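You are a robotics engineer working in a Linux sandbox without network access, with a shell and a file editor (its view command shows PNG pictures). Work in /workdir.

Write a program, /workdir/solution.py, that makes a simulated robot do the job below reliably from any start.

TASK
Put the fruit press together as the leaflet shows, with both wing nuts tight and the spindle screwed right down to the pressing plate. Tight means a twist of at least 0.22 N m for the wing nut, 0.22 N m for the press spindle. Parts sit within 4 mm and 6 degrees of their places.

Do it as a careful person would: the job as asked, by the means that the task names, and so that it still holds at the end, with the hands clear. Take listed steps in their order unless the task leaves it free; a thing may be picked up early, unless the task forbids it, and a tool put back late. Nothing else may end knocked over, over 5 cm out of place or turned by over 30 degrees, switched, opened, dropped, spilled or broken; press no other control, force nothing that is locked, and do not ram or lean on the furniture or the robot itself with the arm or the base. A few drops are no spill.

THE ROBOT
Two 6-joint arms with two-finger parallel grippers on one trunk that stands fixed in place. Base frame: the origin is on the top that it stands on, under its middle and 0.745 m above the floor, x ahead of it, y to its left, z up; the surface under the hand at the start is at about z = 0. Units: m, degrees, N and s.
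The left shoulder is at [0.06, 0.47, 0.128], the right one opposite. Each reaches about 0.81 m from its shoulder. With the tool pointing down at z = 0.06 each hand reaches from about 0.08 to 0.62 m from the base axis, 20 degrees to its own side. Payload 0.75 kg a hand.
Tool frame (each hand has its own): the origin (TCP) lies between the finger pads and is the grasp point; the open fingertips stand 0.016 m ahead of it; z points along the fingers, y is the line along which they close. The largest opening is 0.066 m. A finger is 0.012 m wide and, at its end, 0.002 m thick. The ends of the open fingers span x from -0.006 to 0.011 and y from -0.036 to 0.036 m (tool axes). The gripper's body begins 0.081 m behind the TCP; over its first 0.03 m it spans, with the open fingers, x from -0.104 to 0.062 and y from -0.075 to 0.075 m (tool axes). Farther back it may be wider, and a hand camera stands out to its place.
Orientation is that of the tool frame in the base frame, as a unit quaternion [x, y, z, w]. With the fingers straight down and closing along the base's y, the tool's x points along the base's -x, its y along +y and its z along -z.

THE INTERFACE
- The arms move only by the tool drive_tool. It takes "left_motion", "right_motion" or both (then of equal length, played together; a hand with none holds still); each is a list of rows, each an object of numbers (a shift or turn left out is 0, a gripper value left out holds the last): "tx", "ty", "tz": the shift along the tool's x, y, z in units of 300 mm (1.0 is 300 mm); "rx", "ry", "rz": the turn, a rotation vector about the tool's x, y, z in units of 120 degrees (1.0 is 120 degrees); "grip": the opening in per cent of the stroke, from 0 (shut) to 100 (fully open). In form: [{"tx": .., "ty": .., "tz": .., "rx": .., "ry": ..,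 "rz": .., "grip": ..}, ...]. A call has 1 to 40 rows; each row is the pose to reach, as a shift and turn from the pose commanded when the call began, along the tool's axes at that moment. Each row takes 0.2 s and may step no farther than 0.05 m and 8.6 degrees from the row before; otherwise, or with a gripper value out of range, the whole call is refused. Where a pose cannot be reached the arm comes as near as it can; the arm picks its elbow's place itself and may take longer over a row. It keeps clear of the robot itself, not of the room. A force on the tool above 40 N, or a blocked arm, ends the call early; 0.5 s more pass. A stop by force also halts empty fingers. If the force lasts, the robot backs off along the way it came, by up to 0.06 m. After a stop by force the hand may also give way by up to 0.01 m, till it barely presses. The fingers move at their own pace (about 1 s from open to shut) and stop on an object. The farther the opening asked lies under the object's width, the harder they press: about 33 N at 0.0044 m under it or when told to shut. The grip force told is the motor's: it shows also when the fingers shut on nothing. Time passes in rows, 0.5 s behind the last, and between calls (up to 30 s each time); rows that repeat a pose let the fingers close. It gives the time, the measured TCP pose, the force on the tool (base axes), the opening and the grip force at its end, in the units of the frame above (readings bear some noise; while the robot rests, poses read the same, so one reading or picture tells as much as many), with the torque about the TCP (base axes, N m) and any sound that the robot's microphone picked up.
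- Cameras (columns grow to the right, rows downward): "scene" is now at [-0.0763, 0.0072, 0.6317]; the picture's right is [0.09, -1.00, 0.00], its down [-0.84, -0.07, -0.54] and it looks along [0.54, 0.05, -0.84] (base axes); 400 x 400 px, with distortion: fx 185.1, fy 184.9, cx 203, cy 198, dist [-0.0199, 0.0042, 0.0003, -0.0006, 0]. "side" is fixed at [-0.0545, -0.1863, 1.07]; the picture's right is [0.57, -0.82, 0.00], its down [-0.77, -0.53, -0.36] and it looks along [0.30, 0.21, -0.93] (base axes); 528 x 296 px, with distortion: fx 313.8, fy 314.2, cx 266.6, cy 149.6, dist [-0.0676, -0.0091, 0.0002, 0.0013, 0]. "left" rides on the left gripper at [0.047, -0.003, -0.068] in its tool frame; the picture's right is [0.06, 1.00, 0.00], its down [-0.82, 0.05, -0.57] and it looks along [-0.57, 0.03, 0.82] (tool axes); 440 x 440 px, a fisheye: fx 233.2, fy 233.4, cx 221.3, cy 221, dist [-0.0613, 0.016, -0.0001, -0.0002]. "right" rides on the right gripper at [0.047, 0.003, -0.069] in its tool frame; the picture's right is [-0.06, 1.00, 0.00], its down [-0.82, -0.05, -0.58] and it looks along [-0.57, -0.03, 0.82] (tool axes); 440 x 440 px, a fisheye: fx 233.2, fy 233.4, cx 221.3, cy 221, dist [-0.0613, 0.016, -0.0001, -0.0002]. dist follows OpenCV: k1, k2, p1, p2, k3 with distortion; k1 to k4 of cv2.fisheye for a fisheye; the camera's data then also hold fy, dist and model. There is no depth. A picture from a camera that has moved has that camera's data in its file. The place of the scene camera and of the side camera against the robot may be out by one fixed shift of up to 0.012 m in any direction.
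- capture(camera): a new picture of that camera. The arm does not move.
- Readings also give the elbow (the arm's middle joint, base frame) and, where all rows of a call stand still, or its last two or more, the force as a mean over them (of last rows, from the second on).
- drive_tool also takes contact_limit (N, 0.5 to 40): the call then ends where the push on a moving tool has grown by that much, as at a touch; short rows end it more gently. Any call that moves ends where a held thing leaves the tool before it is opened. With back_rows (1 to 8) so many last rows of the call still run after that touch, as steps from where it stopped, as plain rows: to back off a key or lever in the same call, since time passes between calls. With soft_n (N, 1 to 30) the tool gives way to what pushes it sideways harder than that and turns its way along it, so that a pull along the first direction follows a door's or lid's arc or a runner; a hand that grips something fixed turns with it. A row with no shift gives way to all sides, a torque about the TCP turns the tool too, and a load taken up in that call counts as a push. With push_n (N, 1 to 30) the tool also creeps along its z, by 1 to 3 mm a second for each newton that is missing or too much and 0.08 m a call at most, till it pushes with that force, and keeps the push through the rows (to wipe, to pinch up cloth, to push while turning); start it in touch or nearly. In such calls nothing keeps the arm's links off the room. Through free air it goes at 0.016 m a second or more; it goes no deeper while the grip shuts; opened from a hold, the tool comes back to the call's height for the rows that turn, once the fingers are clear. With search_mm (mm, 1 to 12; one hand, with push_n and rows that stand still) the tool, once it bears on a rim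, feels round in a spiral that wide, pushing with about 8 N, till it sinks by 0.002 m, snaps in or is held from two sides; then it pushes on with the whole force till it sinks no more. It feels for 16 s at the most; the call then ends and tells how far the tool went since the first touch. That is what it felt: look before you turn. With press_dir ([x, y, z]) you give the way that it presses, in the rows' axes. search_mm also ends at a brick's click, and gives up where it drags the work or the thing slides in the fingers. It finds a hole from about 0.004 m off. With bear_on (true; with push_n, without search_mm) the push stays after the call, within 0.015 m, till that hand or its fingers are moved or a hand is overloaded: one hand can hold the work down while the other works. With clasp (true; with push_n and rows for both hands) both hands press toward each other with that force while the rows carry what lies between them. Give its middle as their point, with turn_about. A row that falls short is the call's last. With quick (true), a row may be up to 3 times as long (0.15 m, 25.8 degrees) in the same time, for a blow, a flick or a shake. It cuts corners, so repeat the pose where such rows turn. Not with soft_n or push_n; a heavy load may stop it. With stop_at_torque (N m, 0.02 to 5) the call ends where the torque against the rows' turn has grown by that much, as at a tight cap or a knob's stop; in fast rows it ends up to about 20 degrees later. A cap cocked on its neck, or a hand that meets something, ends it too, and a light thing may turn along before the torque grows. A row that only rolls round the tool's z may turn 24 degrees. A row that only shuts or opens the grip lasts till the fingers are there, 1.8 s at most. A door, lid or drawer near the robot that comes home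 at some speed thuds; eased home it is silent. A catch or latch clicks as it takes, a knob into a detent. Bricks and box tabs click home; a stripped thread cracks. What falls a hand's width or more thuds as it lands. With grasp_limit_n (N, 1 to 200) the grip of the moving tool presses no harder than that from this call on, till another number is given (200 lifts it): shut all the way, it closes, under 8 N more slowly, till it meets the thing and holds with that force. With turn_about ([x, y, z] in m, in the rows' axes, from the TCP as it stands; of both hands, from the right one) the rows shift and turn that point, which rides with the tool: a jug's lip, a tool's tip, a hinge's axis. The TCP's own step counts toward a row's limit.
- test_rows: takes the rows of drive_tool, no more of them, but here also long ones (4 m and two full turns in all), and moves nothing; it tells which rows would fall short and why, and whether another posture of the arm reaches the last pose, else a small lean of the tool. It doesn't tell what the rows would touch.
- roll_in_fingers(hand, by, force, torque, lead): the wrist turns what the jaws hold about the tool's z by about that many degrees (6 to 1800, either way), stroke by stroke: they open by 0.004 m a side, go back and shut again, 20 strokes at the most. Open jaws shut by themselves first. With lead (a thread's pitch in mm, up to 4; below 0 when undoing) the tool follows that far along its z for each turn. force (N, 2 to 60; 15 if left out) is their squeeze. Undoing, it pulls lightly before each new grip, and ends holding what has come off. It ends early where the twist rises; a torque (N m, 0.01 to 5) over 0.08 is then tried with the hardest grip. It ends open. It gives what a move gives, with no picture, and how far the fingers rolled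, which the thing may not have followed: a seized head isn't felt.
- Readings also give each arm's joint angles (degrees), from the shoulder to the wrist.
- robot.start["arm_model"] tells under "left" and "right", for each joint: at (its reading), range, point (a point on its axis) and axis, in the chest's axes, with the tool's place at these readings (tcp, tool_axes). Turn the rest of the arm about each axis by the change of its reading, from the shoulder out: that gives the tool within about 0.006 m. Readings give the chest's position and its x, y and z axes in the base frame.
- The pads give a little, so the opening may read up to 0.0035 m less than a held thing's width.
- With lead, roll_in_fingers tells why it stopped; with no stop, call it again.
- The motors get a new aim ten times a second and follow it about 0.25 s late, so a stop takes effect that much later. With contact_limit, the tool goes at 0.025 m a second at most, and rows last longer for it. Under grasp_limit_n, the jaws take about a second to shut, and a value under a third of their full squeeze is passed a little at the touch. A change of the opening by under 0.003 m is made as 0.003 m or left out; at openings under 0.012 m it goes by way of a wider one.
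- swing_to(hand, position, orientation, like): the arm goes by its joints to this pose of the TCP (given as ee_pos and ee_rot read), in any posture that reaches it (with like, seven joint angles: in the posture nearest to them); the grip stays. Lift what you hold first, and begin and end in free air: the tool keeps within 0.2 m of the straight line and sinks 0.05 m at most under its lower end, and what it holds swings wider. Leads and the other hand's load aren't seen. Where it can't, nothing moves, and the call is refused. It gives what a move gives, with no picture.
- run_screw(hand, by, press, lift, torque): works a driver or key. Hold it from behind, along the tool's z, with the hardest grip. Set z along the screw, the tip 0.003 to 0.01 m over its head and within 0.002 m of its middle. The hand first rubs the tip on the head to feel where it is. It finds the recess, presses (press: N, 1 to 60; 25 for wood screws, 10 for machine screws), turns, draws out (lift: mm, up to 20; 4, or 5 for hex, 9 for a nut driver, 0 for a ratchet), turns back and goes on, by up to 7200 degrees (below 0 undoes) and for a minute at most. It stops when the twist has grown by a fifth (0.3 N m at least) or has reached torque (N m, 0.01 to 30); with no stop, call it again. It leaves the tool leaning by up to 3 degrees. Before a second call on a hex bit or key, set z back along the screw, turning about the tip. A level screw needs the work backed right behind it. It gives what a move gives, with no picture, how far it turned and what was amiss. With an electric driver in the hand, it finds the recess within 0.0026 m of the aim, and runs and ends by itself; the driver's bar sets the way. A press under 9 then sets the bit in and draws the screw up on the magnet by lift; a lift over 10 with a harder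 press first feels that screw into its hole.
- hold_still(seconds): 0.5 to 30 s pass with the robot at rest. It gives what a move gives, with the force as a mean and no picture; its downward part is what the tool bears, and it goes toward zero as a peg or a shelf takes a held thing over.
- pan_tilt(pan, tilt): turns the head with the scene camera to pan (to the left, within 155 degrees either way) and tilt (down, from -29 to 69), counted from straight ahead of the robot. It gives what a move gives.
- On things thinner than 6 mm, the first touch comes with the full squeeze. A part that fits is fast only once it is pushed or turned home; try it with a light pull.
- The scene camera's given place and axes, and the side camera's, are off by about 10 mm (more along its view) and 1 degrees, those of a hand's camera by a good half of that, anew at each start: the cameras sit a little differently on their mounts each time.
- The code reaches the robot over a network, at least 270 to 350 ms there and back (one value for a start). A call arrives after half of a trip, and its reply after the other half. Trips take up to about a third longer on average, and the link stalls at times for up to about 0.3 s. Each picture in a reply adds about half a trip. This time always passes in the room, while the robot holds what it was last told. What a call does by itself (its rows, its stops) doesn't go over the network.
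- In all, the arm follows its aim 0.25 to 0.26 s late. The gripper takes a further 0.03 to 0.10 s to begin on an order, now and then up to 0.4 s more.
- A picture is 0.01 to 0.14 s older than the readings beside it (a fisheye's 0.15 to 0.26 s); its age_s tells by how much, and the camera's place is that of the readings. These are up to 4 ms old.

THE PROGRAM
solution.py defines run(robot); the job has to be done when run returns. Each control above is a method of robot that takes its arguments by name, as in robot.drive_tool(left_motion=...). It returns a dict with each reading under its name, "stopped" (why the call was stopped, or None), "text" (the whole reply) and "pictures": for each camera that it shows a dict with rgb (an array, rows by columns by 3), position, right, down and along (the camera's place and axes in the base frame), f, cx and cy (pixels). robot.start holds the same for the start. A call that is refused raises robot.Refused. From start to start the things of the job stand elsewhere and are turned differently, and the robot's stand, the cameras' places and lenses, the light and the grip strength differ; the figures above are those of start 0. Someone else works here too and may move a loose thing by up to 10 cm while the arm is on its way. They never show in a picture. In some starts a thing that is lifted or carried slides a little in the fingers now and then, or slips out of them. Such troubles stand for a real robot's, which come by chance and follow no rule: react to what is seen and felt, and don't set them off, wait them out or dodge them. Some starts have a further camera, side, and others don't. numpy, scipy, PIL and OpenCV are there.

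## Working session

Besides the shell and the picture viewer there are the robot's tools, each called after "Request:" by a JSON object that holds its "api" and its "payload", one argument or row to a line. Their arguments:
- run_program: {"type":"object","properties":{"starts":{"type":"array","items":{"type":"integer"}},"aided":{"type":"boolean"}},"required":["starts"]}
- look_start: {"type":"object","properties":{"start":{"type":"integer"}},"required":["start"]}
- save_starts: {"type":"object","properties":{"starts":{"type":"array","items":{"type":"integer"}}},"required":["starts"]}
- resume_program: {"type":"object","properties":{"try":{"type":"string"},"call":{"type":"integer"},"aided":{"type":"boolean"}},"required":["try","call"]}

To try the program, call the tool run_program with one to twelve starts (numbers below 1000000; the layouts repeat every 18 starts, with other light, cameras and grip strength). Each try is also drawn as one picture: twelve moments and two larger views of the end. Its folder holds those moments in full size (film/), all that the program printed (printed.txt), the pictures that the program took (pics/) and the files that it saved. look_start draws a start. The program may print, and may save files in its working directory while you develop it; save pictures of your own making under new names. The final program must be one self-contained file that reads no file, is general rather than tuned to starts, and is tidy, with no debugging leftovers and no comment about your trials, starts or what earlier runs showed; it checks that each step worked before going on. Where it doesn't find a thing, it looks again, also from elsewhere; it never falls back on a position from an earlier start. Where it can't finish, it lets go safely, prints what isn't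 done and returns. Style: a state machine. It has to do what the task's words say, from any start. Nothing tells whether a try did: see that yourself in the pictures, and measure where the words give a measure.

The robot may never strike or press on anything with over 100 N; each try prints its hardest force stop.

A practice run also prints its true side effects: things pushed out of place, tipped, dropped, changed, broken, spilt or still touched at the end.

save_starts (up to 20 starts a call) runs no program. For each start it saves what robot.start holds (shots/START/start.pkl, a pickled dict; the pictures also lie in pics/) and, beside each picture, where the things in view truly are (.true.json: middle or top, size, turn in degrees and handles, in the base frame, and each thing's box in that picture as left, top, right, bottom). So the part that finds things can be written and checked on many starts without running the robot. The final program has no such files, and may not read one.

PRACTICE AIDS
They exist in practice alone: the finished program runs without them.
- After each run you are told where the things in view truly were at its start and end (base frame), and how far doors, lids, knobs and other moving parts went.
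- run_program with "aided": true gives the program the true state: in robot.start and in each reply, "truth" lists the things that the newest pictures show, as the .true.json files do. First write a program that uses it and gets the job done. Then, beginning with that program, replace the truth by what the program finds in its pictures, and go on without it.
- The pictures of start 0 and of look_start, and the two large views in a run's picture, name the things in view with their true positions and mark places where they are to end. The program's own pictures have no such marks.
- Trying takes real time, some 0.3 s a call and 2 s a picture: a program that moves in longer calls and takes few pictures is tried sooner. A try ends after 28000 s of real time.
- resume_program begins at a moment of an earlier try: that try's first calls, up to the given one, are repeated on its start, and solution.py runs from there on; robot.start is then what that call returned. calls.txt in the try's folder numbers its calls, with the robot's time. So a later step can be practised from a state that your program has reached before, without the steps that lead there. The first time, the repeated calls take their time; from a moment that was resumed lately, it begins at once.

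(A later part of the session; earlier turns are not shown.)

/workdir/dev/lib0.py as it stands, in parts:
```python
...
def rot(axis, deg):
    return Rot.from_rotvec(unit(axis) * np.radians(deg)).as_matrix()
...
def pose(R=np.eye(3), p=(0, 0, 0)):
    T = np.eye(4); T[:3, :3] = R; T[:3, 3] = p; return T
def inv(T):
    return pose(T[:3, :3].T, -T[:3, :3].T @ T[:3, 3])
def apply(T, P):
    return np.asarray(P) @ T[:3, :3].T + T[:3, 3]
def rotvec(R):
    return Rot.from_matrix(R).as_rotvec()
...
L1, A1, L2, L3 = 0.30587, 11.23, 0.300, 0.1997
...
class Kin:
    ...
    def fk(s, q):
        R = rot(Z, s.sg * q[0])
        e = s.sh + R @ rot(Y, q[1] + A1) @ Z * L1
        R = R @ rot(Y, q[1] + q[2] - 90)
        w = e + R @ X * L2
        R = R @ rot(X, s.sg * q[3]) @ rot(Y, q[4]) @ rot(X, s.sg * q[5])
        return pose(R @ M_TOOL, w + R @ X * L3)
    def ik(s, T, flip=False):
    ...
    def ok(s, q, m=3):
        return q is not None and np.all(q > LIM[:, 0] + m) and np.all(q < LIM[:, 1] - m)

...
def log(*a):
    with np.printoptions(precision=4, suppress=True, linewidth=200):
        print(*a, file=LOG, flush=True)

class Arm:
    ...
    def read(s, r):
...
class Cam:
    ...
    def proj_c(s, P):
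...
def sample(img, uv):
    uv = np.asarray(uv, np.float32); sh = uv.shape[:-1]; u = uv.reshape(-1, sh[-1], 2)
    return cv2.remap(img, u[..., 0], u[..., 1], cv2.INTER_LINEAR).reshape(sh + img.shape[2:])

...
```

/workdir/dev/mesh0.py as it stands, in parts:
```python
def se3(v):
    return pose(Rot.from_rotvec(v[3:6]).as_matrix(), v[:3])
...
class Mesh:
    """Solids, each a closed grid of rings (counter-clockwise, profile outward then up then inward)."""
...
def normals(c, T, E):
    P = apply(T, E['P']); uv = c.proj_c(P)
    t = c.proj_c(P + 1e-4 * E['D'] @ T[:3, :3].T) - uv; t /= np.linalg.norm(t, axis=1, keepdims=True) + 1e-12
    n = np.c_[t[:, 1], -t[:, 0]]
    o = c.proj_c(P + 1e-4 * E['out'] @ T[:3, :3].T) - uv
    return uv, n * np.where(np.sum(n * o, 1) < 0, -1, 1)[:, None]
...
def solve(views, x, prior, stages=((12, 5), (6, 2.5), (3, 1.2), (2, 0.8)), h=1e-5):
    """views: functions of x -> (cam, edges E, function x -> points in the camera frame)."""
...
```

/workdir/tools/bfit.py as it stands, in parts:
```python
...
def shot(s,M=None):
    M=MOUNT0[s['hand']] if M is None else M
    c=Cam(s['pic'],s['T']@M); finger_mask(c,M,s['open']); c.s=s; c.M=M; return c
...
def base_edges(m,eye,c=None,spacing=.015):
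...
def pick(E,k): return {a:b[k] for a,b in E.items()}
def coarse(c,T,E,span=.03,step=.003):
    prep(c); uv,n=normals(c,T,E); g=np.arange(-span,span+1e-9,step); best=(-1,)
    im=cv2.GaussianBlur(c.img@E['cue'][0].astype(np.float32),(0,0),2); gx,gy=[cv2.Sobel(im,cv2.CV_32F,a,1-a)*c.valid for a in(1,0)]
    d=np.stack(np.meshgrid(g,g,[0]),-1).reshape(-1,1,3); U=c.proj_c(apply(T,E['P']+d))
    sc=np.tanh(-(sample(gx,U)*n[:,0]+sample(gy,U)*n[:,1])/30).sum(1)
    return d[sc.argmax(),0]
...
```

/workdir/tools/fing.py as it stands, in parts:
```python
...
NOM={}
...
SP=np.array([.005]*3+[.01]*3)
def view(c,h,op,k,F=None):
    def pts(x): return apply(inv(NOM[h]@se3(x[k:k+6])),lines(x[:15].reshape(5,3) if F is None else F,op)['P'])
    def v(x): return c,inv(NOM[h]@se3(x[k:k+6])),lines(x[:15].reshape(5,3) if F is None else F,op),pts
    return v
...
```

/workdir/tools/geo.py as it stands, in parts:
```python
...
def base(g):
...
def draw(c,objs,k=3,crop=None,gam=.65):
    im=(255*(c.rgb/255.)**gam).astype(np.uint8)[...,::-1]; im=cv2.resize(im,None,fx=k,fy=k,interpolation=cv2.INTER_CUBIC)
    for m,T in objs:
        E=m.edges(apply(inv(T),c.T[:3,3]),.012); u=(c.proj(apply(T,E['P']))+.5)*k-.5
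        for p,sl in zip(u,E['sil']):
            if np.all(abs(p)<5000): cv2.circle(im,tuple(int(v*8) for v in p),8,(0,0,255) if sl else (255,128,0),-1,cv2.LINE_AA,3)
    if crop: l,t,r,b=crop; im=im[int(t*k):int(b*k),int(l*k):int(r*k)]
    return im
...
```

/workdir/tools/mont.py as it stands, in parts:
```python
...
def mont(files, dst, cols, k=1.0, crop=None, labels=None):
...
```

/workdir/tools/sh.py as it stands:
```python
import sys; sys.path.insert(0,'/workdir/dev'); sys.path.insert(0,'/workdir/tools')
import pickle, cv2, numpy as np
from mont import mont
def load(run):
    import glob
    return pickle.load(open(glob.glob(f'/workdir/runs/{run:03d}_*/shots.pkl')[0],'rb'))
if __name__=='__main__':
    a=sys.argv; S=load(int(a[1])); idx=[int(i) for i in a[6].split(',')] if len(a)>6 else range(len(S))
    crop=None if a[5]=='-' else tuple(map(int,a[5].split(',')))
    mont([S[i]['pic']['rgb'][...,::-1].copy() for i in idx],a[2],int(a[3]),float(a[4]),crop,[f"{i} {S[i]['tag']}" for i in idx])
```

Request:
{"api": "run_program", "payload": {
  "starts": [0,1,2,3]
}}

```text
start 0: the program ran to its end; ended at 308 s after 145 calls; force stops 0; side effects: none; picture: runs/006_start0/film.png
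truly, at the start (base frame, m): press stave middle [0.261, 0.44, 0.06], turned -116.0 degrees; press stave middle [0.244, 0.404, 0.06], turned -116.0 degrees; press stave middle [0.226, 0.368, 0.06], turned -116.0 degrees; press stave middle [0.208, 0.332, 0.06], turned -116.0 degrees; press stave middle [0.191, 0.296, 0.06], turned -116.0 degrees; press stave middle [0.173, 0.26, 0.06], turned -116.0 degrees; press stave middle [0.23, -0.162, 0.06], turned -90.0 degrees; press stave middle [0.23, -0.202, 0.06], turned -90.0 degrees; press stave middle [0.23, -0.242, 0.06], turned -90.0 degrees; press stave middle [0.23, -0.282, 0.06], turned -90.0 degrees; press stave middle [0.23, -0.322, 0.06], turned -90.0 degrees; press stave middle [0.23, -0.362, 0.06], turned -90.0 degrees; press hoop middle [0.461, 0.261, 0.007], turned -92.0 degrees; pressing plate middle [0.414, 0.414, 0.056], turned -102.0 degrees; press beam middle [0.36, -0.215, 0.006], turned -95.0 degrees; wing nut middle [0.528, -0.016, 0.009], turned -164.0 degrees
truly, at the end (base frame, m): press stave middle [0.261, 0.44, 0.06], turned -116.0 degrees; press stave middle [0.244, 0.404, 0.06], turned -116.0 degrees; press stave middle [0.226, 0.368, 0.06], turned -116.0 degrees; press stave middle [0.208, 0.332, 0.06], turned -116.0 degrees; press stave middle [0.191, 0.296, 0.06], turned -116.0 degrees; press stave middle [0.173, 0.26, 0.06], turned -116.0 degrees; press stave middle [0.23, -0.162, 0.06], turned -90.0 degrees; press stave middle [0.23, -0.202, 0.06], turned -90.0 degrees; press stave middle [0.23, -0.242, 0.06], turned -90.0 degrees; press stave middle [0.23, -0.282, 0.06], turned -90.0 degrees; press stave middle [0.23, -0.322, 0.06], turned -90.0 degrees; press stave middle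 [0.23, -0.362, 0.06], turned -90.0 degrees; press hoop middle [0.461, 0.261, 0.007], turned -92.0 degrees; pressing plate middle [0.414, 0.414, 0.056], turned -102.0 degrees; press beam middle [0.36, -0.215, 0.006], turned -95.0 degrees; wing nut middle [0.528, -0.016, 0.009], turned -164.0 degrees

start 1: the program ran to its end; ended at 263 s after 143 calls; force stops 0; side effects: none; picture: runs/006_start1/film.png
truly, at the start (base frame, m): press stave middle [0.298, 0.454, 0.06], turned -97.0 degrees; press stave middle [0.293, 0.415, 0.06], turned -97.0 degrees; press stave middle [0.288, 0.375, 0.06], turned -97.0 degrees; press stave middle [0.282, 0.335, 0.06], turned -97.0 degrees; press stave middle [0.277, 0.296, 0.06], turned -97.0 degrees; press stave middle [0.272, 0.256, 0.06], turned -97.0 degrees; press stave middle [0.142, -0.15, 0.06], turned -68.0 degrees; press stave middle [0.157, -0.187, 0.06], turned -68.0 degrees; press stave middle [0.172, -0.224, 0.06], turned -68.0 degrees; press stave middle [0.187, -0.261, 0.06], turned -68.0 degrees; press stave middle [0.202, -0.298, 0.06], turned -68.0 degrees; press stave middle [0.217, -0.335, 0.06], turned -68.0 degrees; press hoop middle [0.438, 0.276, 0.007], turned -101.0 degrees; pressing plate middle [0.482, 0.441, 0.056], turned -12.0 degrees; press beam middle [0.3, -0.256, 0.006], turned -82.0 degrees; wing nut middle [0.411, -0.155, 0.009], turned 154.0 degrees
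truly, at the end (base frame, m): press stave middle [0.298, 0.454, 0.06], turned -97.0 degrees; press stave middle [0.293, 0.415, 0.06], turned -97.0 degrees; press stave middle [0.288, 0.375, 0.06], turned -97.0 degrees; press stave middle [0.282, 0.335, 0.06], turned -97.0 degrees; press stave middle [0.277, 0.296, 0.06], turned -97.0 degrees; press stave middle [0.272, 0.256, 0.06], turned -97.0 degrees; press stave middle [0.142, -0.15, 0.06], turned -68.0 degrees; press stave middle [0.157, -0.187, 0.06], turned -68.0 degrees; press stave middle [0.172, -0.224, 0.06], turned -68.0 degrees; press stave middle [0.187, -0.261, 0.06], turned -68.0 degrees; press stave middle [0.202, -0.298, 0.06], turned -68.0 degrees; press stave middle [0.217, -0.335, 0.06], turned -68.0 degrees; press hoop middle [0.438, 0.276, 0.007], turned -101.0 degrees; pressing plate middle [0.482, 0.441, 0.056], turned -12.0 degrees; press beam middle [0.3, -0.256, 0.006], turned -82.0 degrees; wing nut middle [0.411, -0.155, 0.009], turned 154.0 degrees

start 2: the program ran to its end; ended at 275 s after 140 calls; force stops 0; side effects: none; picture: runs/006_start2/film.png
truly, at the start (base frame, m): press stave middle [0.09, 0.277, 0.06], turned -82.0 degrees; press stave middle [0.096, 0.237, 0.06], turned -82.0 degrees; press stave middle [0.102, 0.198, 0.06], turned -82.0 degrees; press stave middle [0.107, 0.158, 0.06], turned -82.0 degrees; press stave middle [0.113, 0.118, 0.06], turned -82.0 degrees; press stave middle [0.119, 0.079, 0.06], turned -82.0 degrees; press stave middle [0.228, -0.278, 0.06], turned -97.0 degrees; press stave middle [0.223, -0.318, 0.06], turned -97.0 degrees; press stave middle [0.218, -0.358, 0.06], turned -97.0 degrees; press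 stave middle [0.213, -0.397, 0.06], turned -97.0 degrees; press stave middle [0.208, -0.437, 0.06], turned -97.0 degrees; press stave middle [0.202, -0.477, 0.06], turned -97.0 degrees; press hoop middle [0.304, 0.112, 0.007], turned -90.0 degrees; pressing plate middle [0.316, 0.301, 0.056], turned -94.0 degrees; press beam middle [0.294, -0.379, 0.006], turned -91.0 degrees; wing nut middle [0.437, -0.222, 0.009], turned 27.0 degrees
truly, at the end (base frame, m): press stave middle [0.09, 0.277, 0.06], turned -82.0 degrees; press stave middle [0.096, 0.237, 0.06], turned -82.0 degrees; press stave middle [0.102, 0.198, 0.06], turned -82.0 degrees; press stave middle [0.107, 0.158, 0.06], turned -82.0 degrees; press stave middle [0.113, 0.118, 0.06], turned -82.0 degrees; press stave middle [0.119, 0.079, 0.06], turned -82.0 degrees; press stave middle [0.228, -0.278, 0.06], turned -97.0 degrees; press stave middle [0.223, -0.318, 0.06], turned -97.0 degrees; press stave middle [0.218, -0.358, 0.06], turned -97.0 degrees; press stave middle [0.213, -0.397, 0.06], turned -97.0 degrees; press stave middle [0.208, -0.437, 0.06], turned -97.0 degrees; press stave middle [0.202, -0.477, 0.06], turned -97.0 degrees; press hoop middle [0.304, 0.112, 0.007], turned -90.0 degrees; pressing plate middle [0.316, 0.301, 0.056], turned -94.0 degrees; press beam middle [0.294, -0.379, 0.006], turned -91.0 degrees; wing nut middle [0.437, -0.222, 0.009], turned 27.0 degrees

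start 3: the program ran to its end; ended at 280 s after 141 calls; force stops 0; side effects: none; picture: runs/006_start3/film.png
truly, at the start (base frame, m): press stave middle [0.283, 0.412, 0.06], turned -111.0 degrees; press stave middle [0.268, 0.375, 0.06], turned -111.0 degrees; press stave middle [0.254, 0.337, 0.06], turned -111.0 degrees; press stave middle [0.239, 0.3, 0.06], turned -111.0 degrees; press stave middle [0.225, 0.263, 0.06], turned -111.0 degrees; press stave middle [0.21, 0.225, 0.06], turned -111.0 degrees; press stave middle [0.212, -0.143, 0.06], turned -106.0 degrees; press stave middle [0.201, -0.182, 0.06], turned -106.0 degrees; press stave middle [0.19, -0.22, 0.06], turned -106.0 degrees; press stave middle [0.179, -0.259, 0.06], turned -106.0 degrees; press stave middle [0.168, -0.297, 0.06], turned -106.0 degrees; press stave middle [0.157, -0.335, 0.06], turned -106.0 degrees; press hoop middle [0.437, 0.285, 0.007], turned -82.0 degrees; pressing plate middle [0.51, 0.445, 0.056], turned 104.0 degrees; press beam middle [0.325, -0.351, 0.006], turned 89.0 degrees; wing nut middle [0.547, 0.045, 0.009], turned 54.0 degrees
truly, at the end (base frame, m): press stave middle [0.283, 0.412, 0.06], turned -111.0 degrees; press stave middle [0.268, 0.375, 0.06], turned -111.0 degrees; press stave middle [0.254, 0.337, 0.06], turned -111.0 degrees; press stave middle [0.239, 0.3, 0.06], turned -111.0 degrees; press stave middle [0.225, 0.263, 0.06], turned -111.0 degrees; press stave middle [0.21, 0.225, 0.06], turned -111.0 degrees; press stave middle [0.212, -0.143, 0.06], turned -106.0 degrees; press stave middle [0.201, -0.182, 0.06], turned -106.0 degrees; press stave middle [0.19, -0.22, 0.06], turned -106.0 degrees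; press stave middle [0.179, -0.259, 0.06], turned -106.0 degrees; press stave middle [0.168, -0.297, 0.06], turned -106.0 degrees; press stave middle [0.157, -0.335, 0.06], turned -106.0 degrees; press hoop middle [0.437, 0.285, 0.007], turned -82.0 degrees; pressing plate middle [0.51, 0.445, 0.056], turned 104.0 degrees; press beam middle [0.325, -0.351, 0.006], turned 89.0 degrees; wing nut middle [0.547, 0.045, 0.009], turned 54.0 degrees
```

```bash
cd /workdir; ls -la --time-style=full-iso runs/*/shots.pkl; tail -2 runs/006*/calls.txt
```

```text
-rw-r--r-- 1 agent agent 25696132 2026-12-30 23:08:27.440876195 +0000 runs/004_start0/shots.pkl
-rw-r--r-- 1 agent agent 15124861 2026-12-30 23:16:16.492895979 +0000 runs/005_start0/shots.pkl
-rw-r--r-- 1 agent agent 36065295 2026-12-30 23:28:10.576926098 +0000 runs/006_start0/shots.pkl
-rw-r--r-- 1 agent agent 36065295 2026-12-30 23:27:53.080925360 +0000 runs/006_start1/shots.pkl
-rw-r--r-- 1 agent agent 36065295 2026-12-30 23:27:59.508925631 +0000 runs/006_start2/shots.pkl
-rw-r--r-- 1 agent agent 36065295 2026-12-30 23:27:57.400925542 +0000 runs/006_start3/shots.pkltail: option used in invalid context -- 2
```

```bash
cd /workdir
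cat > tools/cal1.py <<'E'
from bfit import *
g=pickle.load(open('/workdir/tools/bfit.pkl','rb'))[0]; m=Mesh(base(g))
def mount(s):
    x,sc,C=solve([view(Cam(s['pic']),s['hand'],s['open'],0,FF)],np.zeros(6),lambda x:x/SP,((36,14),(24,8),(12,5),(6,2.5),(3,1.5),(2,.8)))
    return NOM[s['hand']]@se3(x),sc
def fit(c,B):
    T0=inv(c.T)@B; E=base_edges(m,inv(T0)[:3,3]); d=coarse(c,T0,pick(E,E['free']),.039)
    def v(x):
        T=T0@se3(x); E=base_edges(m,inv(T)[:3,3])
        if only: E=pick(E,E['free'])
        return c,T,E,lambda x:apply(T0@se3(x),E['P'])
    pr=lambda x:x/np.array([.02]*3+[.04,.04,.1]); out=[]
    for a in (-.1,0,.1):
        only=True; x,sc,_=solve([v],np.r_[d,0,0,a],pr,((14,6),(8,3),(4,2)))
        only=False; x,sc,cov=solve([v],x,pr,((4,2),(3,1.2),(2,.8))); out.append((sc[0],x,cov))
    sc,x,cov=max(out,key=lambda o:o[0])
    return T0@se3(x),sc,cov
if __name__=='__main__':
  for st in map(int,sys.argv[1:]):
    S=pickle.load(open(f'/workdir/runs/006_start{st}/shots.pkl','rb')); B=pose(p=pickle.load(open(f'/workdir/runs/006_start{st}/scene.pkl','rb'))[1]); M={}; out=[]
    for s in S:
        if s['tag']=='finger': M[s['hand']],sc=mount(s); log(sc); continue
        c=shot(s,M[s['hand']]); T,sc,cov=fit(c,B); W=c.T@T
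        out.append(dict(hand=s['hand'],T=s['T'],q=s['q'],cmd=s['cmd'],M=c.M,cb=T,sc=sc,cov=cov,tag=s['tag'],i=[k for k in range(len(S)) if S[k] is s][0]))
        log(st,s['hand'],s['tag'],round(sc,2),(W[:3,3]*1e3).round(1),np.degrees(rotvec(W[:3,:3])).round(1),s['q'].round())
    pickle.dump(out,open(f'/workdir/tools/cal{st}.pkl','wb'))
E
cd tools; export OMP_NUM_THREADS=1; time (python3 cal1.py 0 1 > /tmp/c0.txt & python3 cal1.py 2 3 > /tmp/c1.txt; wait); head -62 /tmp/c0.txt
```

```text
[0.7021]
0 left base 0.35 [326.8  53.7 -31.6] [ 3.9 -0.9  3.2] [ 43. -35. 124.   5.  58.  35.]
0 left base 0.63 [330.3  60.   -1. ] [ 2.  -1.9 -1.4] [ 66.   8.  78. -16.  86. -83.]
0 left base 0.63 [330.5  61.1  -1.7] [ 1.7 -1.9 -1.3] [ 62.  22.  52.  -2.  97. -46.]
0 left base 0.32 [327.2  55.4 -22.6] [ 0.5  1.1 -2. ] [ 70.  10.  84. -21.  59. -52.]
0 left base 0.53 [322.4  58.2  -9.7] [ 2.1 -1.4 -2.8] [ 47. -29. 120.  18.  60. -33.]
0 left base 0.29 [327.6  47.  -46.1] [ 0.5 -1.8  0.6] [ 33. -22. 115.  31.  59.  21.]
0 left base 0.61 [329.8  59.7  -4.8] [ 1.1 -1.5 -2. ] [  55.    9.   76.   10.   77. -123.]
0 left base 0.61 [325.4  59.   -6.6] [ 1.4 -1.8 -2.2] [50.  0. 89. 15. 73. 31.]
0 left base 0.27 [338.8  53.6 -35.4] [1.  1.8 2.8] [ 61.  -5.  91.  -7.  86. -82.]
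0 left back 0.27 [340.3  54.6 -36. ] [ 0.6 -2.3  1.5] [ 59.  -4.  90.  -4.  83. -80.]
0 left base 0.65 [321.8  62.   -8.7] [ 2.  -1.  -2.3] [41. 12. 79. 19. 72. 44.]
0 left base 0.53 [325.3  62.3  -9. ] [ 2.8 -1.5 -2. ] [  46.  -22.  111.    7.   62. -116.]
0 left base 0.61 [328.3  59.2  -2.1] [ 1.9 -1.9 -1.9] [ 61.  15.  68.   2.  94. -24.]
0 left base 0.31 [310.3  52.9 -37.9] [ 3.6 -1.6  0.2] [24.  0. 86. 18. 96. 19.]
0 left base 0.55 [327.5  56.1  -2.4] [ 1.3 -1.8 -2.1] [ 66.  -9. 103. -10.  67.  37.]
0 left base 0.59 [321.3  61.3  -9. ] [ 1.5 -1.2 -2.4] [41.  4. 85. 18. 81. -3.]
0 left base 0.43 [335.4  45.1 -17.5] [-0.8 -0.4 -2.6] [ 70. -52. 133. -22.  59.  65.]
0 left base 0.55 [318.9  60.6 -10.3] [ 2.2 -1.  -3.1] [ 38. -16. 106.  24.  75. -26.]
0 left base 0.62 [329.   61.1  -5.5] [ 2.  -1.8 -1.8] [  54.   -4.   92.   -3.   67. -147.]
0 left back 0.3 [330.4  57.7 -40. ] [ 0.5 -0.1  3. ] [  53.   -5.   94.   -0.   70. -146.]
0 left base 0.27 [339.5  63.1 -34.6] [1.7 0.4 4.2] [ 68.   3.  80. -17.  81. -77.]
0 left base 0.63 [321.2  61.   -8.9] [ 1.5 -1.2 -2. ] [44.  3. 86.  8. 74. 52.]
0 left base 0.53 [328.1  54.   -1.2] [ 1.6 -1.8 -2.1] [ 66. -29. 118.  -1.  69. 148.]
0 left base 0.41 [336.1  42.9 -10. ] [-0.4  0.1 -2.4] [ 84. -49. 134. -30.  64.  37.]
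0 left base 0.28 [339.1  54.  -39.1] [ 1.  -1.9  0.2] [ 51. -19. 109.   1.  64. 109.]
0 left base 0.33 [334.7  37.8 -49.7] [4.  1.4 0.8] [  63.  -36.  124.   -3.   58. -146.]
0 left base 0.38 [332.6  41.2 -18.2] [-1.7  1.2 -4.6] [ 73. -24. 118. -10.  61. 141.]
0 left base 0.51 [328.   57.7  -7.3] [ 1.8 -2.  -2. ] [ 62. -45. 126.  -8.  69.  75.]
0 left base 0.33 [327.6  54.5 -24.6] [ 2.3 -5.9 -1.6] [  39.  -10.   99.   15.   78. -124.]
0 left back 0.28 [318.2  51.6 -36.6] [ 3.1 -0.2  1.8] [  40.  -11.  101.   13.   76. -123.]
[0.7145]
0 right base 0.44 [310.8  50.8   1.6] [ 0.1 -0.6 -1.7] [ 36. -11. 101.  24.  69.  -4.]
0 right base 0.63 [313.1  44.9  -5.4] [0.5 1.6 0.5] [  66.   11.   69.  -13.   91. -108.]
0 right base 0.58 [314.2  51.7   1.6] [0.8 1.4 0.5] [  46.   -9.  103.   25.   65. -129.]
0 right base 0.6 [317.   41.3  -8.7] [-0.1  0.8  0.3] [ 74.  -9. 102. -14.  49. 116.]
0 right base 0.62 [317.8  42.   -6.9] [0.1 1.1 0.1] [  75.    3.   90.  -22.   67. -125.]
0 right base 0.68 [315.5  48.9  -0.2] [0.7 1.4 0.9] [  58.   20.   65.   21.   78. -162.]
0 right base 0.29 [322.7  54.1 -31.6] [0.7 0.7 0.3] [55. 30. 42.  6. 89.  4.]
0 right base 0.3 [330.8  43.1 -34.8] [ 0.6 -3.3 -6.1] [ 64.   0.  97. -26.  44. 141.]
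0 right base 0.69 [314.6  43.5  -1.8] [-0.2  1.6  0.6] [59. 23. 62.  0. 62. 89.]
0 right back 0.68 [315.4  42.6  -2.2] [-0.3  1.4  0.4] [61. 22. 64. -2. 60. 92.]
0 right base 0.63 [312.   50.2   0.4] [0.9 1.5 0.8] [ 46.  -3.  94.  21.  57. 109.]
0 right base 0.59 [315.8  49.6   2.2] [0.4 1.2 0.3] [  48.   -2.   98.   29.   56. -129.]
0 right base 0.59 [313.7  43.8  -6.2] [-0.1  1.3  0.6] [ 74.   4.  88.  -4.  72. 127.]
0 right base 0.56 [323.3  40.7  -9.6] [-0.  1. -0.] [ 78. -26. 124. -34.  48. -77.]
0 right base 0.67 [319.1  39.8  -4.9] [-0.8  0.4  0.1] [ 80.  30.  46. -22.  82. -79.]
0 right base 0.61 [315.6  42.6  -7.3] [-0.1  0.8  0.6] [ 71.  -1.  93.  -9.  56. 130.]
0 right base 0.6 [317.3  41.2  -5.3] [-0.7  1.6  0.1] [ 62.  -1.  98. -16.  50.  25.]
0 right base 0.67 [315.6  39.9  -3.5] [-0.6  1.4  0.3] [ 69.  28.  46. -22.  86. -42.]
0 right base 0.63 [323.5  39.5  -5.9] [-0.3  0.3 -0.4] [  80.    6.   94.  -34.   49. -110.]
0 right back 0.65 [322.3  39.9  -6.4] [-0.1  0.7 -0.4] [  78.    7.   93.  -31.   51. -108.]
0 right base 0.38 [329.1  51.5 -35.5] [ 0.3 -3.4  3.2] [ 66.   2.  85. -17.  77.  67.]
0 right base 0.55 [315.3  40.2  -5.3] [-1.1  1.3  0.2] [72. 12. 76. -9. 72. 27.]
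0 right base 0.67 [312.7  47.7   0.6] [0.6 1.7 0.9] [ 54.  23.  58.  16.  80. 128.]
0 right base 0.66 [313.3  44.   -5.1] [0.2 1.4 0.4] [ 63.   4.  83. -10.  62. 135.]
0 right base 0.6 [310.6  47.   -2.9] [0.4 1.7 1.2] [59.  2. 85.  8. 72. 89.]
0 right base 0.65 [317.9  45.6   1. ] [0.2 1.3 0.4] [ 52.  33.  47.  20.  74. -80.]
0 right base 0.64 [317.9  43.   -3.8] [0.1 1.2 0.1] [60.  7. 93.  3. 38. 54.]
0 right base 0.63 [320.8  39.3  -6.4] [-0.3  0.5 -0. ] [ 81.   9.  84. -25.  64. -94.]
0 right base 0.37 [312.5  67.2 -19.1] [ 2.1 -1.5  0.3] [  44.   24.   59.   18.   92. -129.]
0 right back 0.36 [315.5  57.1 -14.4] [ 0.6 -3.1  0.3] [  46.   23.   60.   16.   90. -128.]
real	0m19.542s
user	0m36.613s
sys	0m0.786s
```

```bash
cd /workdir/tools && cat > /tmp/t.py <<'E'
import sys; sys.path.insert(0,'/workdir/tools')
from cal1 import *
S=pickle.load(open('/workdir/runs/006_start0/shots.pkl','rb')); O=pickle.load(open('cal0.pkl','rb')); ims=[]
for k in (0,3,8,9,16,1):
    o=O[k]; c=shot(S[o['i']],o['M']); ims.append(draw(c,[(m,c.T@o['cb'])],2,(70,0,370,240)))
mont(ims,'/workdir/v/a.png',3,1)
E
python3 /tmp/t.py
```

```text
(no output)
```

View /workdir/v/a.png

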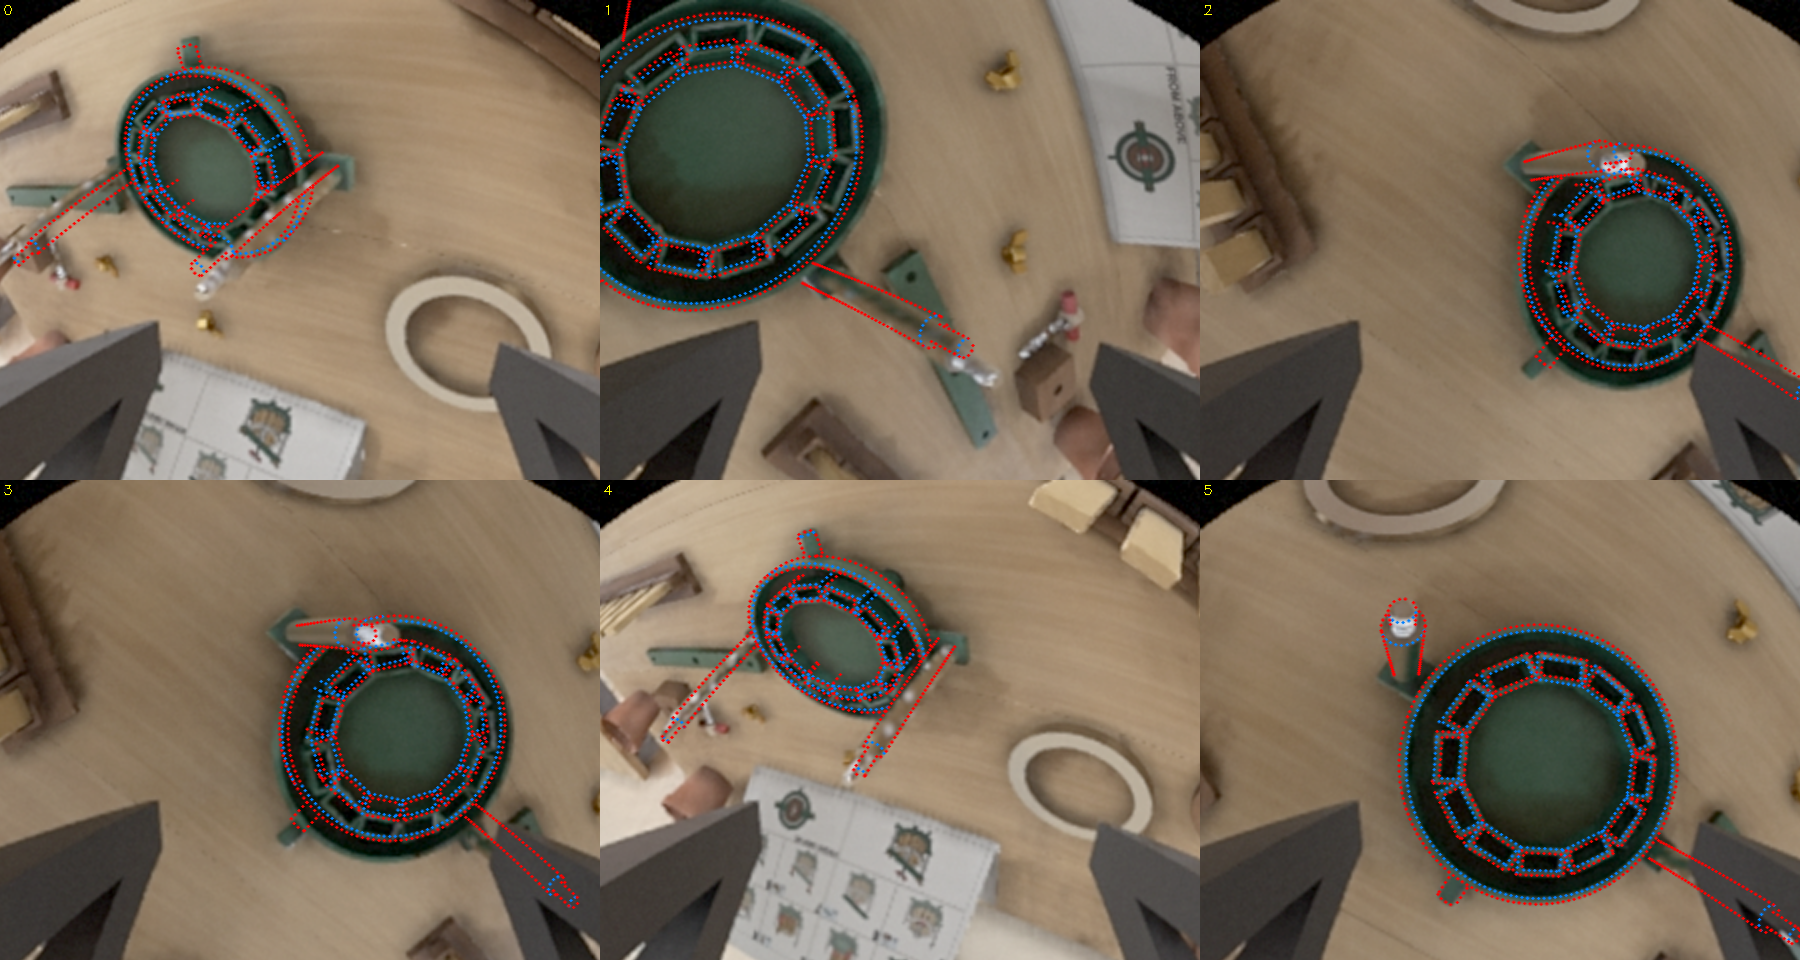

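```bash
cd /workdir/tools && cat > /tmp/t.py <<'E'
import sys; sys.path.insert(0,'/workdir/tools')
from cal1 import *
ims=[]
for st,k in ((0,4),(1,40),(2,7),(3,45)):
    S=pickle.load(open(f'/workdir/runs/006_start{st}/shots.pkl','rb'))
    I=cv2.GaussianBlur(S[k]['pic']['rgb'].astype(np.float32),(0,0),.7)[:280]; L=np.log(I+6)
    a=L[...,0]-L[...,1]; b=L[...,1]-L[...,2]; ok=I.sum(-1)>150; ok[170:]=0
    a0,b0,l0=np.median(a[ok]),np.median(b[ok]),np.median(L[...,1][ok]); print(a0,b0,np.exp(l0))
    g=lambda x:np.repeat(np.clip(x,0,255).astype(np.uint8)[...,None],3,2)
    ims+=[S[k]['pic']['rgb'][:280,:,::-1].copy(),g(128+300*(a-a0)),g(128+300*(b-b0)),g(128+100*(L[...,1]-l0))]
mont(ims,'/workdir/v/a.png',4,1)
E
python3 /tmp/t.py
```

```text
0.20010424 0.28713465 95.080475
0.22807217 0.3284397 116.79784
0.2536335 0.33190012 73.80556
0.14627409 0.2648778 106.56285
```

View /workdir/v/a.png

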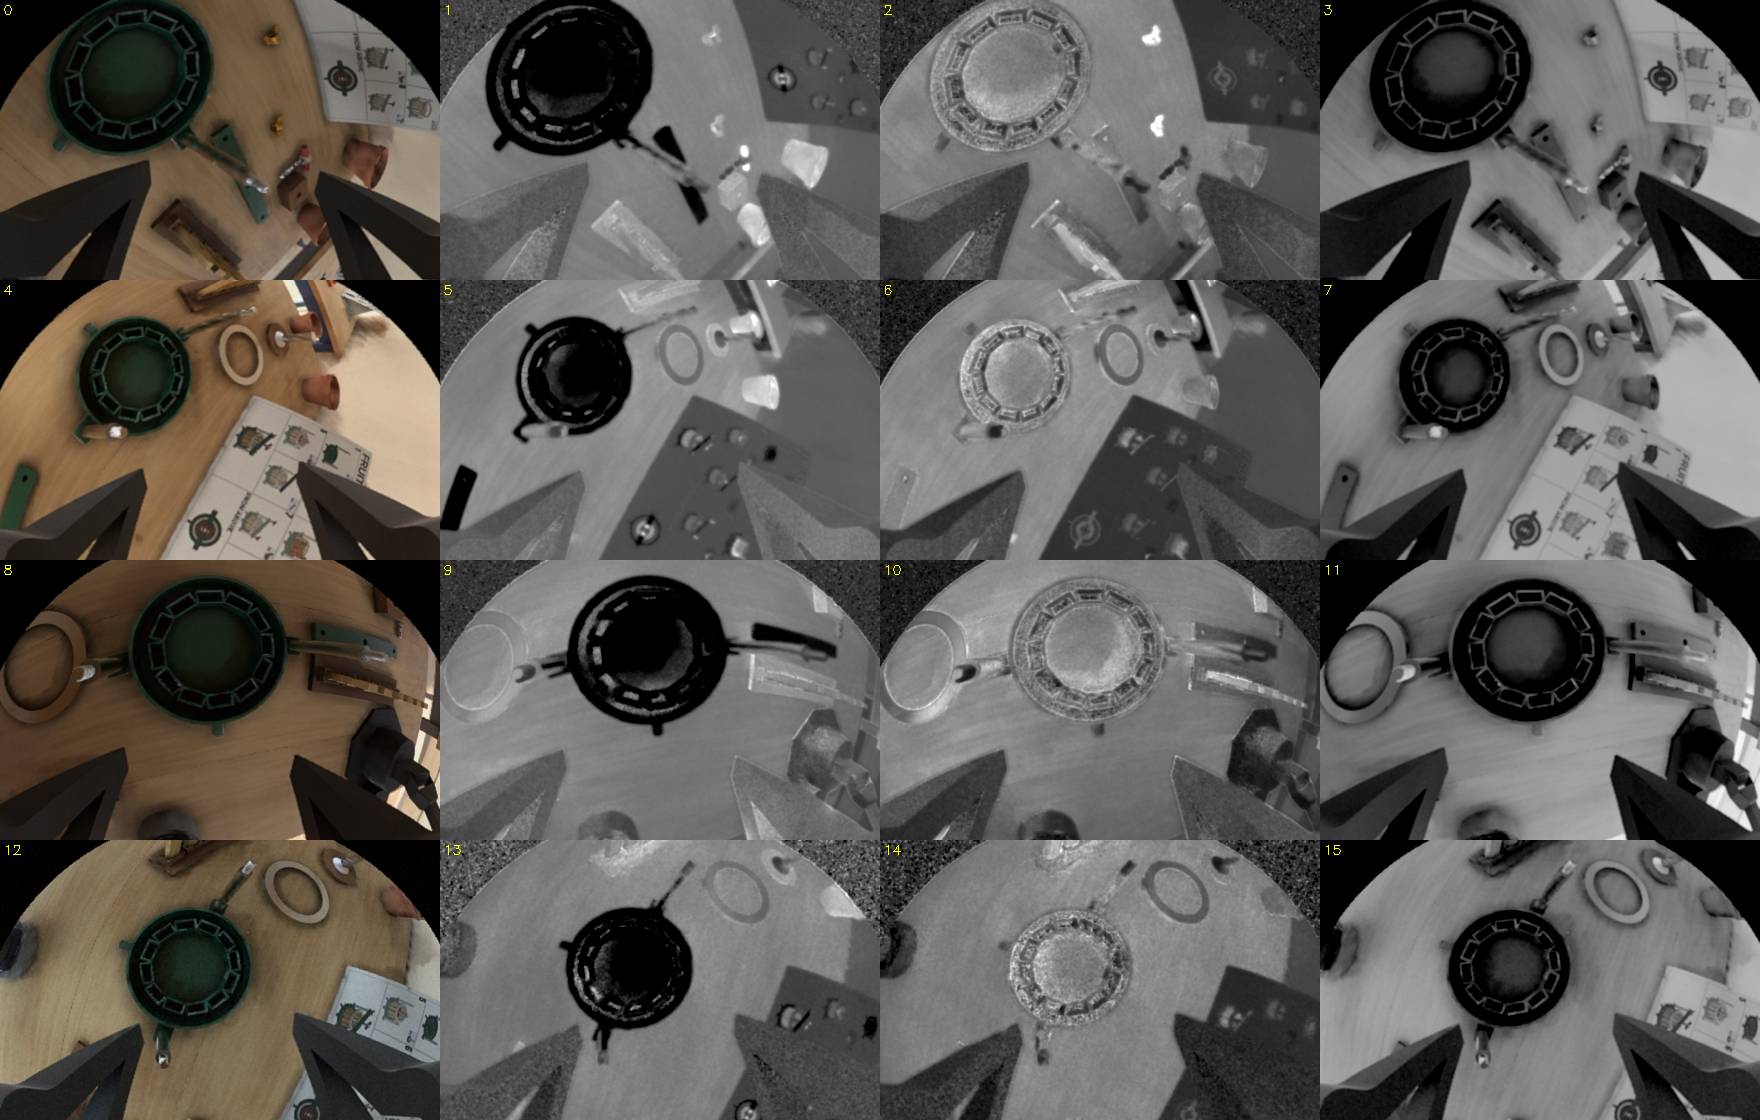

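```bash
cd /workdir/tools && python3 - <<'E'
s=open('cal1.py').read()
s=s.replace('''def fit(c,B):
    T0=inv(c.T)@B; E=base_edges(m,inv(T0)[:3,3]); d=coarse(c,T0,pick(E,E['free']),.039)''','''def coarse(c,T,E,span=.036,step=.003):
    L=np.log(c.img+6); a=L[...,0]-L[...,1]; mk=cv2.GaussianBlur(np.clip((.1-a)/.1,0,1),(0,0),1.2)
    uv,n=normals(c,T,E); g=np.arange(-span,span+1e-9,step)
    d=np.stack(np.meshgrid(g,g,[-.012,-.004,.004,.012]),-1).reshape(-1,1,3); U=c.proj_c(apply(T,E['P']+d)); V=c.valid.astype(np.float32)
    sc=((sample(mk,U-2*n)-sample(mk,U+2*n))*sample(V,U+2*n)).sum(1)
    return d[sc.argmax(),0]
def fit(c,B):
    T0=inv(c.T)@B; E=base_edges(m,inv(T0)[:3,3]); d=coarse(c,T0,pick(E,E['free']))''').replace("((14,6),(8,3),(4,2)))","((4,2),))").replace("(-.1,0,.1)","(-.06,0,.06)")
open('cal1.py','w').write(s)
E
export OMP_NUM_THREADS=1; time (python3 cal1.py 0 1 > /tmp/c0.txt & python3 cal1.py 2 3 > /tmp/c1.txt; wait); cat /tmp/c0.txt /tmp/c1.txt | awk '$4<0.5 && NF>3' 
cat > cal2.py <<'E'
from geo import *
def chain(k,q):
    R=rot(Z,k.sg*q[0]); ax=[k.sg*Z,R@Y,R@Y]; e=k.sh+R@rot(Y,q[1]+A1)@Z*L1
    R=R@rot(Y,q[1]+q[2]-90); w=e+R@X*L2; ax.append(k.sg*R@X); R=R@rot(X,k.sg*q[3]); ax.append(R@Y); R=R@rot(Y,q[4]); ax.append(k.sg*R@X)
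    return np.array(ax),np.array([k.sh,k.sh,e,w,w,w]),e,w
def torque(k,q):
    ax,o,e,w=chain(k,q); T=k.fk(q); tau=np.zeros(6)
    for m,p,n in((.8,k.sh+.7*(e-k.sh),2),(.32,e+.35*(w-e),3),(.41,e+.85*(w-e),4),(.12,w+.05*T[:3,2],5),(.85,apply(T,[-.01,0,-.095]),6)):
        tau[:n]+=np.einsum('ij,ij->i',ax,np.cross(p-o,[0,0,-9.81*m]))[:n]
    return tau
def data(st,h):
    k=Kin(h); D=[o for o in pickle.load(open(f'/workdir/tools/cal{st}.pkl','rb')) if o['hand']==h]; prev=None
    for o in D:
        o['qq']=k.ik(o['T']); o['tau']=torque(k,o['qq']); o['dir']=np.sign(o['qq']-prev) if prev is not None else np.zeros(6); prev=o['qq']
    return k,[o for o in D if o['sc']>.48]
def run(model,n,sig,name,verbose=False):
    out=[]
    for st in range(4):
        for h in('left','right'):
            k,D=data(st,h); B0=D[0]['T']@D[0]['M']@D[0]['cb']; B0=pose(rot(Z,np.degrees(rotvec(B0[:3,:3]))[2]),B0[:3,3]*[1,1,0])
            def res(x,raw=False):
                B=B0@se3(np.r_[x[:3],0,0,x[3]]); r=[]
                for o in D:
                    E=inv(model(k,o,x[4:])@o['cb'])@B; c=np.array([0,0,.04]); e=np.r_[apply(E,c)-c,rotvec(E[:3,:3])]
                    r.append(e if raw else e/np.array([.0004,.0004,.0008,.003,.003,.003]))
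                return np.array(r) if raw else np.r_[np.ravel(r),x[4:]/sig]
            s=least_squares(res,np.zeros(4+n),x_scale=np.r_[[.01]*4,sig],loss='soft_l1',max_nfev=12); r=res(s.x,True); out.append(r)
            if verbose: log(st,h,(r.std(0)*([1e3]*3+[57.3]*3)).round(2),((B0@se3(np.r_[s.x[:3],0,0,0]))[:3,3]*1e3).round(1),s.x[4:].round(2))
    r=np.concatenate(out); log(name,(np.sqrt((r**2).mean(0))*([1e3]*3+[57.3]*3)).round(2))
if __name__=='__main__':
    mt=lambda v:se3(np.r_[v[:3]/1e3,np.radians(v[3:])])
    run(lambda k,o,x:k.fk(o['qq']+x)@o['M'],6,np.full(6,2.),'offsets',True)
    run(lambda k,o,x:k.fk(o['qq']+x[:6]+x[6:]*o['tau'])@o['M'],12,np.full(12,2.),'offsets+sag',True)
    run(lambda k,o,x:k.fk(o['qq']+x[:6]+x[6:12]*o['tau'])@o['M']@mt(x[12:]),18,np.r_[np.full(12,2.),1,1,1,.5,.5,.5],'offsets+sag+mount',True)
    run(lambda k,o,x:k.fk(o['qq']+x[:6]+x[6:12]*o['tau']+x[18:]*o['dir'])@o['M']@mt(x[12:18]),24,np.r_[np.full(12,2.),1,1,1,.5,.5,.5,[.3]*6],'offsets+sag+mount+dir',True)
E
time python3 cal2.py
```

```text
0 left base 0.49 [332.8  54.6   0.6] [ 1.3 -2.2 -1.5] [ 84. -49. 134. -30.  64.  37.]
2 left base 0.43 [ 273.2 -108.     9.3] [2.1 0.7 0.9] [ 57. -19. 109.  15.  61. -84.]
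2 left base 0.43 [ 270.  -109.2    7.8] [ 2.2 -0.3  0.7] [ 54.   0.  93.   8.  54. -16.]
0 left [1.25 1.09 0.73 0.41 0.25 0.28] [316.9  44.3  -6.7] [-0.    0.41  0.3   2.22 -1.31  1.08]
0 right [1.25 0.94 0.87 0.39 0.41 0.33] [328.4  46.8  -5.9] [-0.    0.73 -0.18 -1.57 -1.14  0.89]
1 left [0.78 0.89 0.66 0.57 0.43 0.2 ] [314.3  48.5  -4. ] [ 0.    0.2   0.68  0.32  0.53 -0.16]
1 right [0.83 0.7  0.73 0.48 0.36 0.28] [326.1  49.9  -8.1] [ 0.    0.42  0.28 -0.18 -1.88 -1.48]
2 left [0.86 1.02 1.36 0.52 0.22 0.32] [268.1 -99.8  -2. ] [-0.    0.39  0.03 -0.39  0.76 -1.02]
2 right [0.5  0.51 0.65 0.56 0.45 0.31] [ 272.2 -103.2   -0.9] [-0.    0.13 -0.07 -1.49  0.42 -2.58]
3 left [0.89 0.6  0.66 0.46 0.34 0.18] [325.3  52.7  -2.8] [ 0.    0.19  0.11 -1.44 -0.57 -0.58]
3 right [0.87 0.96 1.26 0.51 0.32 0.3 ] [312.1  54.1  -0.6] [ 0.    0.41 -0.61  1.47  1.55 -1.52]
offsets [0.94 0.86 0.9  0.5  0.37 0.28]
0 left [1.86 1.66 0.9  0.47 0.28 0.32] [317.2  46.9  -0.3] [-0.34 -0.11 -0.01  2.38 -0.32 -0.04  0.    0.01 -0.08  0.62  0.15  0.  ]
0 right [1.25 0.91 0.88 0.36 0.37 0.31] [328.4  47.5  -5.9] [-0.    1.16 -1.42 -1.5  -0.72  0.72  0.   -0.04  0.22  0.26 -1.    0.05]
1 left [0.7  0.8  0.68 0.56 0.45 0.2 ] [315.3  46.8  -4.1] [ 0.    0.94 -0.44  0.31  0.61 -0.19  0.   -0.06  0.15 -0.31 -0.2   0.36]
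1 right [0.91 0.69 0.77 0.46 0.34 0.27] [326.3  50.6  -7.9] [-0.    0.84 -0.36 -0.15 -1.66 -1.54 -0.   -0.03  0.07  0.15 -0.26 -0.61]
2 left [0.59 1.   1.18 0.53 0.26 0.31] [ 269.3 -102.7   -2.1] [-0.    1.54 -1.1  -0.39  0.92 -1.03 -0.   -0.08  0.09 -0.39 -0.25  0.74]
2 right [0.46 0.51 0.62 0.55 0.44 0.31] [ 279.6 -107.2   -0.4] [-1.17  0.38 -0.17 -1.46  0.51 -2.6   0.   -0.03 -0.02  0.06 -0.03  0.96]
3 left [0.79 0.53 0.53 0.45 0.38 0.17] [326.7  51.2  -2.9] [-0.    1.08 -0.08 -1.45 -0.47 -0.61  0.   -0.07 -0.08 -0.19 -0.03  1.07]
3 right [0.71 0.95 1.23 0.52 0.33 0.31] [317.3  53.7  -1.2] [-0.44  1.05 -1.38  1.45  1.54 -1.55  0.   -0.06  0.12 -0.32 -0.24 -0.2 ]
offsets+sag [1.02 0.95 0.9  0.5  0.39 0.31]
0 left [1.29 1.19 0.71 0.43 0.28 0.28] [317.5  47.6  -0.6] [-0.35 -0.25 -0.01  2.28 -0.28  0.04  0.    0.03 -0.06  0.68  0.09  0.    0.04  0.14  0.02 -0.22  0.07  0.04]
0 right [0.49 0.55 0.69 0.33 0.27 0.26] [316.   50.7  -2.2] [ 1.31  0.09 -0.05 -1.62 -0.85  0.86 -0.    0.02 -0.    0.54 -0.1   0.02  0.07  0.13  0.03 -0.26  0.07  0.1 ]
1 left [0.44 0.37 0.78 0.56 0.4  0.21] [314.4  47.5  -5.1] [ 0.04  0.44 -0.84  0.29  0.81 -0.15 -0.   -0.02  0.25  0.28  0.24  0.44 -0.42 -0.84  2.21 -0.12 -0.02  0.1 ]
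1 right [0.43 0.71 0.73 0.46 0.33 0.25] [325.   48.9  -6.9] [ 0.05  0.14  0.14 -0.19 -1.63 -1.34  0.    0.01  0.03  0.36  0.13  0.78  0.2   0.38  0.86  0.01  0.1  -0.08]
2 left [0.34 0.92 1.14 0.51 0.2  0.29] [ 268.2 -100.3   -1.8] [-0.    0.62 -0.63 -0.39  0.97 -1.01 -0.   -0.03  0.08  0.22  0.16  0.43  0.08 -0.02  1.5  -0.05 -0.05 -0.  ]
2 right [0.3  0.31 0.57 0.53 0.44 0.3 ] [ 281.  -107.8   -0.4] [-1.39  0.36 -0.31 -1.46  0.56 -2.29  0.   -0.03 -0.    0.16  0.11  0.34  0.72  0.07  0.43 -0.02  0.09 -0.29]
3 left [0.32 0.41 0.56 0.45 0.32 0.17] [326.   51.9  -3.2] [-0.01  0.68 -0.3  -1.37 -0.44 -0.71 -0.   -0.04  0.02  0.09  0.12  0.92 -0.12  0.41  1.15 -0.02 -0.07  0.02]
3 right [0.38 0.76 1.16 0.51 0.32 0.28] [312.   53.9  -0.4] [-0.    0.63 -1.26  1.53  1.75 -1.46 -0.   -0.03  0.12  0.15 -0.11 -0.36  0.61  0.17  0.05 -0.16  0.09 -0.17]
offsets+sag+mount [0.59 0.71 0.82 0.48 0.36 0.32]
0 left [1.21 1.14 0.68 0.43 0.27 0.27] [315.5  47.5  -2.2] [-0.09 -0.23 -0.02  2.22 -0.29  0.16  0.    0.04 -0.03  0.6   0.03  0.02  0.03  0.15  0.01 -0.22  0.06  0.02  0.04  0.    0.02 -0.03 -0.01 -0.01]
0 right [0.32 0.52 0.67 0.31 0.3  0.27] [329.2  46.5  -6.5] [-0.01  0.74 -0.3  -1.63 -1.15  0.88 -0.   -0.02  0.02  0.49  0.36  1.14  0.04 -1.15  1.62 -0.31  0.1   0.13 -0.    0.02  0.01 -0.    0.01 -0.02]
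1 left [0.42 0.37 0.75 0.56 0.38 0.2 ] [314.5  47.8  -5.6] [ 0.    0.32 -0.66  0.31  0.77 -0.17 -0.   -0.    0.22  0.42  0.39 -0.01 -0.4  -1.04  2.58 -0.12 -0.02  0.1  -0.01 -0.03  0.02  0.    0.03  0.05]
1 right [0.44 0.73 0.7  0.45 0.34 0.25] [324.9  49.2  -6.7] [ 0.09  0.22  0.26 -0.22 -1.61 -1.29  0.    0.   -0.02  0.4   0.17  0.64  0.19  0.41  0.82  0.02  0.1  -0.08  0.    0.01  0.02  0.02  0.01  0.02]
2 left [0.35 0.96 1.13 0.51 0.21 0.29] [273.6 -98.8  -1.5] [-0.54  0.84 -0.47 -0.36  1.02 -1.1  -0.   -0.04  0.02  0.14  0.02  0.17  0.18  0.21  1.05 -0.04 -0.06 -0.03 -0.02 -0.01 -0.03  0.   -0.06  0.01]
2 right [0.32 0.34 0.56 0.56 0.42 0.33] [ 279.9 -107.9    0.6] [-1.27  0.18 -0.08 -1.47  0.67 -2.26  0.   -0.02 -0.06  0.3   0.16  0.04  0.24  0.12  0.15 -0.05  0.11 -0.16  0.03 -0.    0.    0.03 -0.    0.04]
3 left [0.49 0.62 0.53 0.48 0.33 0.18] [322.   51.5   0.2] [ 0.35 -0.04  0.01 -1.33 -0.2  -0.31 -0.   -0.01 -0.01  0.24 -0.05  0.01 -0.01  0.1   0.06 -0.15 -0.03  0.   -0.    0.01  0.02 -0.02 -0.   -0.01]
3 right [0.35 0.76 1.18 0.5  0.33 0.27] [318.8  49.8  -0.1] [-0.79  0.25 -0.99  1.54  1.65 -1.48 -0.   -0.01  0.12  0.16 -0.04  0.17  0.45  0.28  0.25 -0.14  0.1  -0.15  0.    0.01  0.01  0.    0.01 -0.1 ]
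offsets+sag+mount+dir [0.57 0.73 0.84 0.49 0.35 0.28]
real	0m16.542s
user	0m31.156s
sys	0m0.868s

real	0m25.475s
user	0m25.215s
sys	0m0.053s
```

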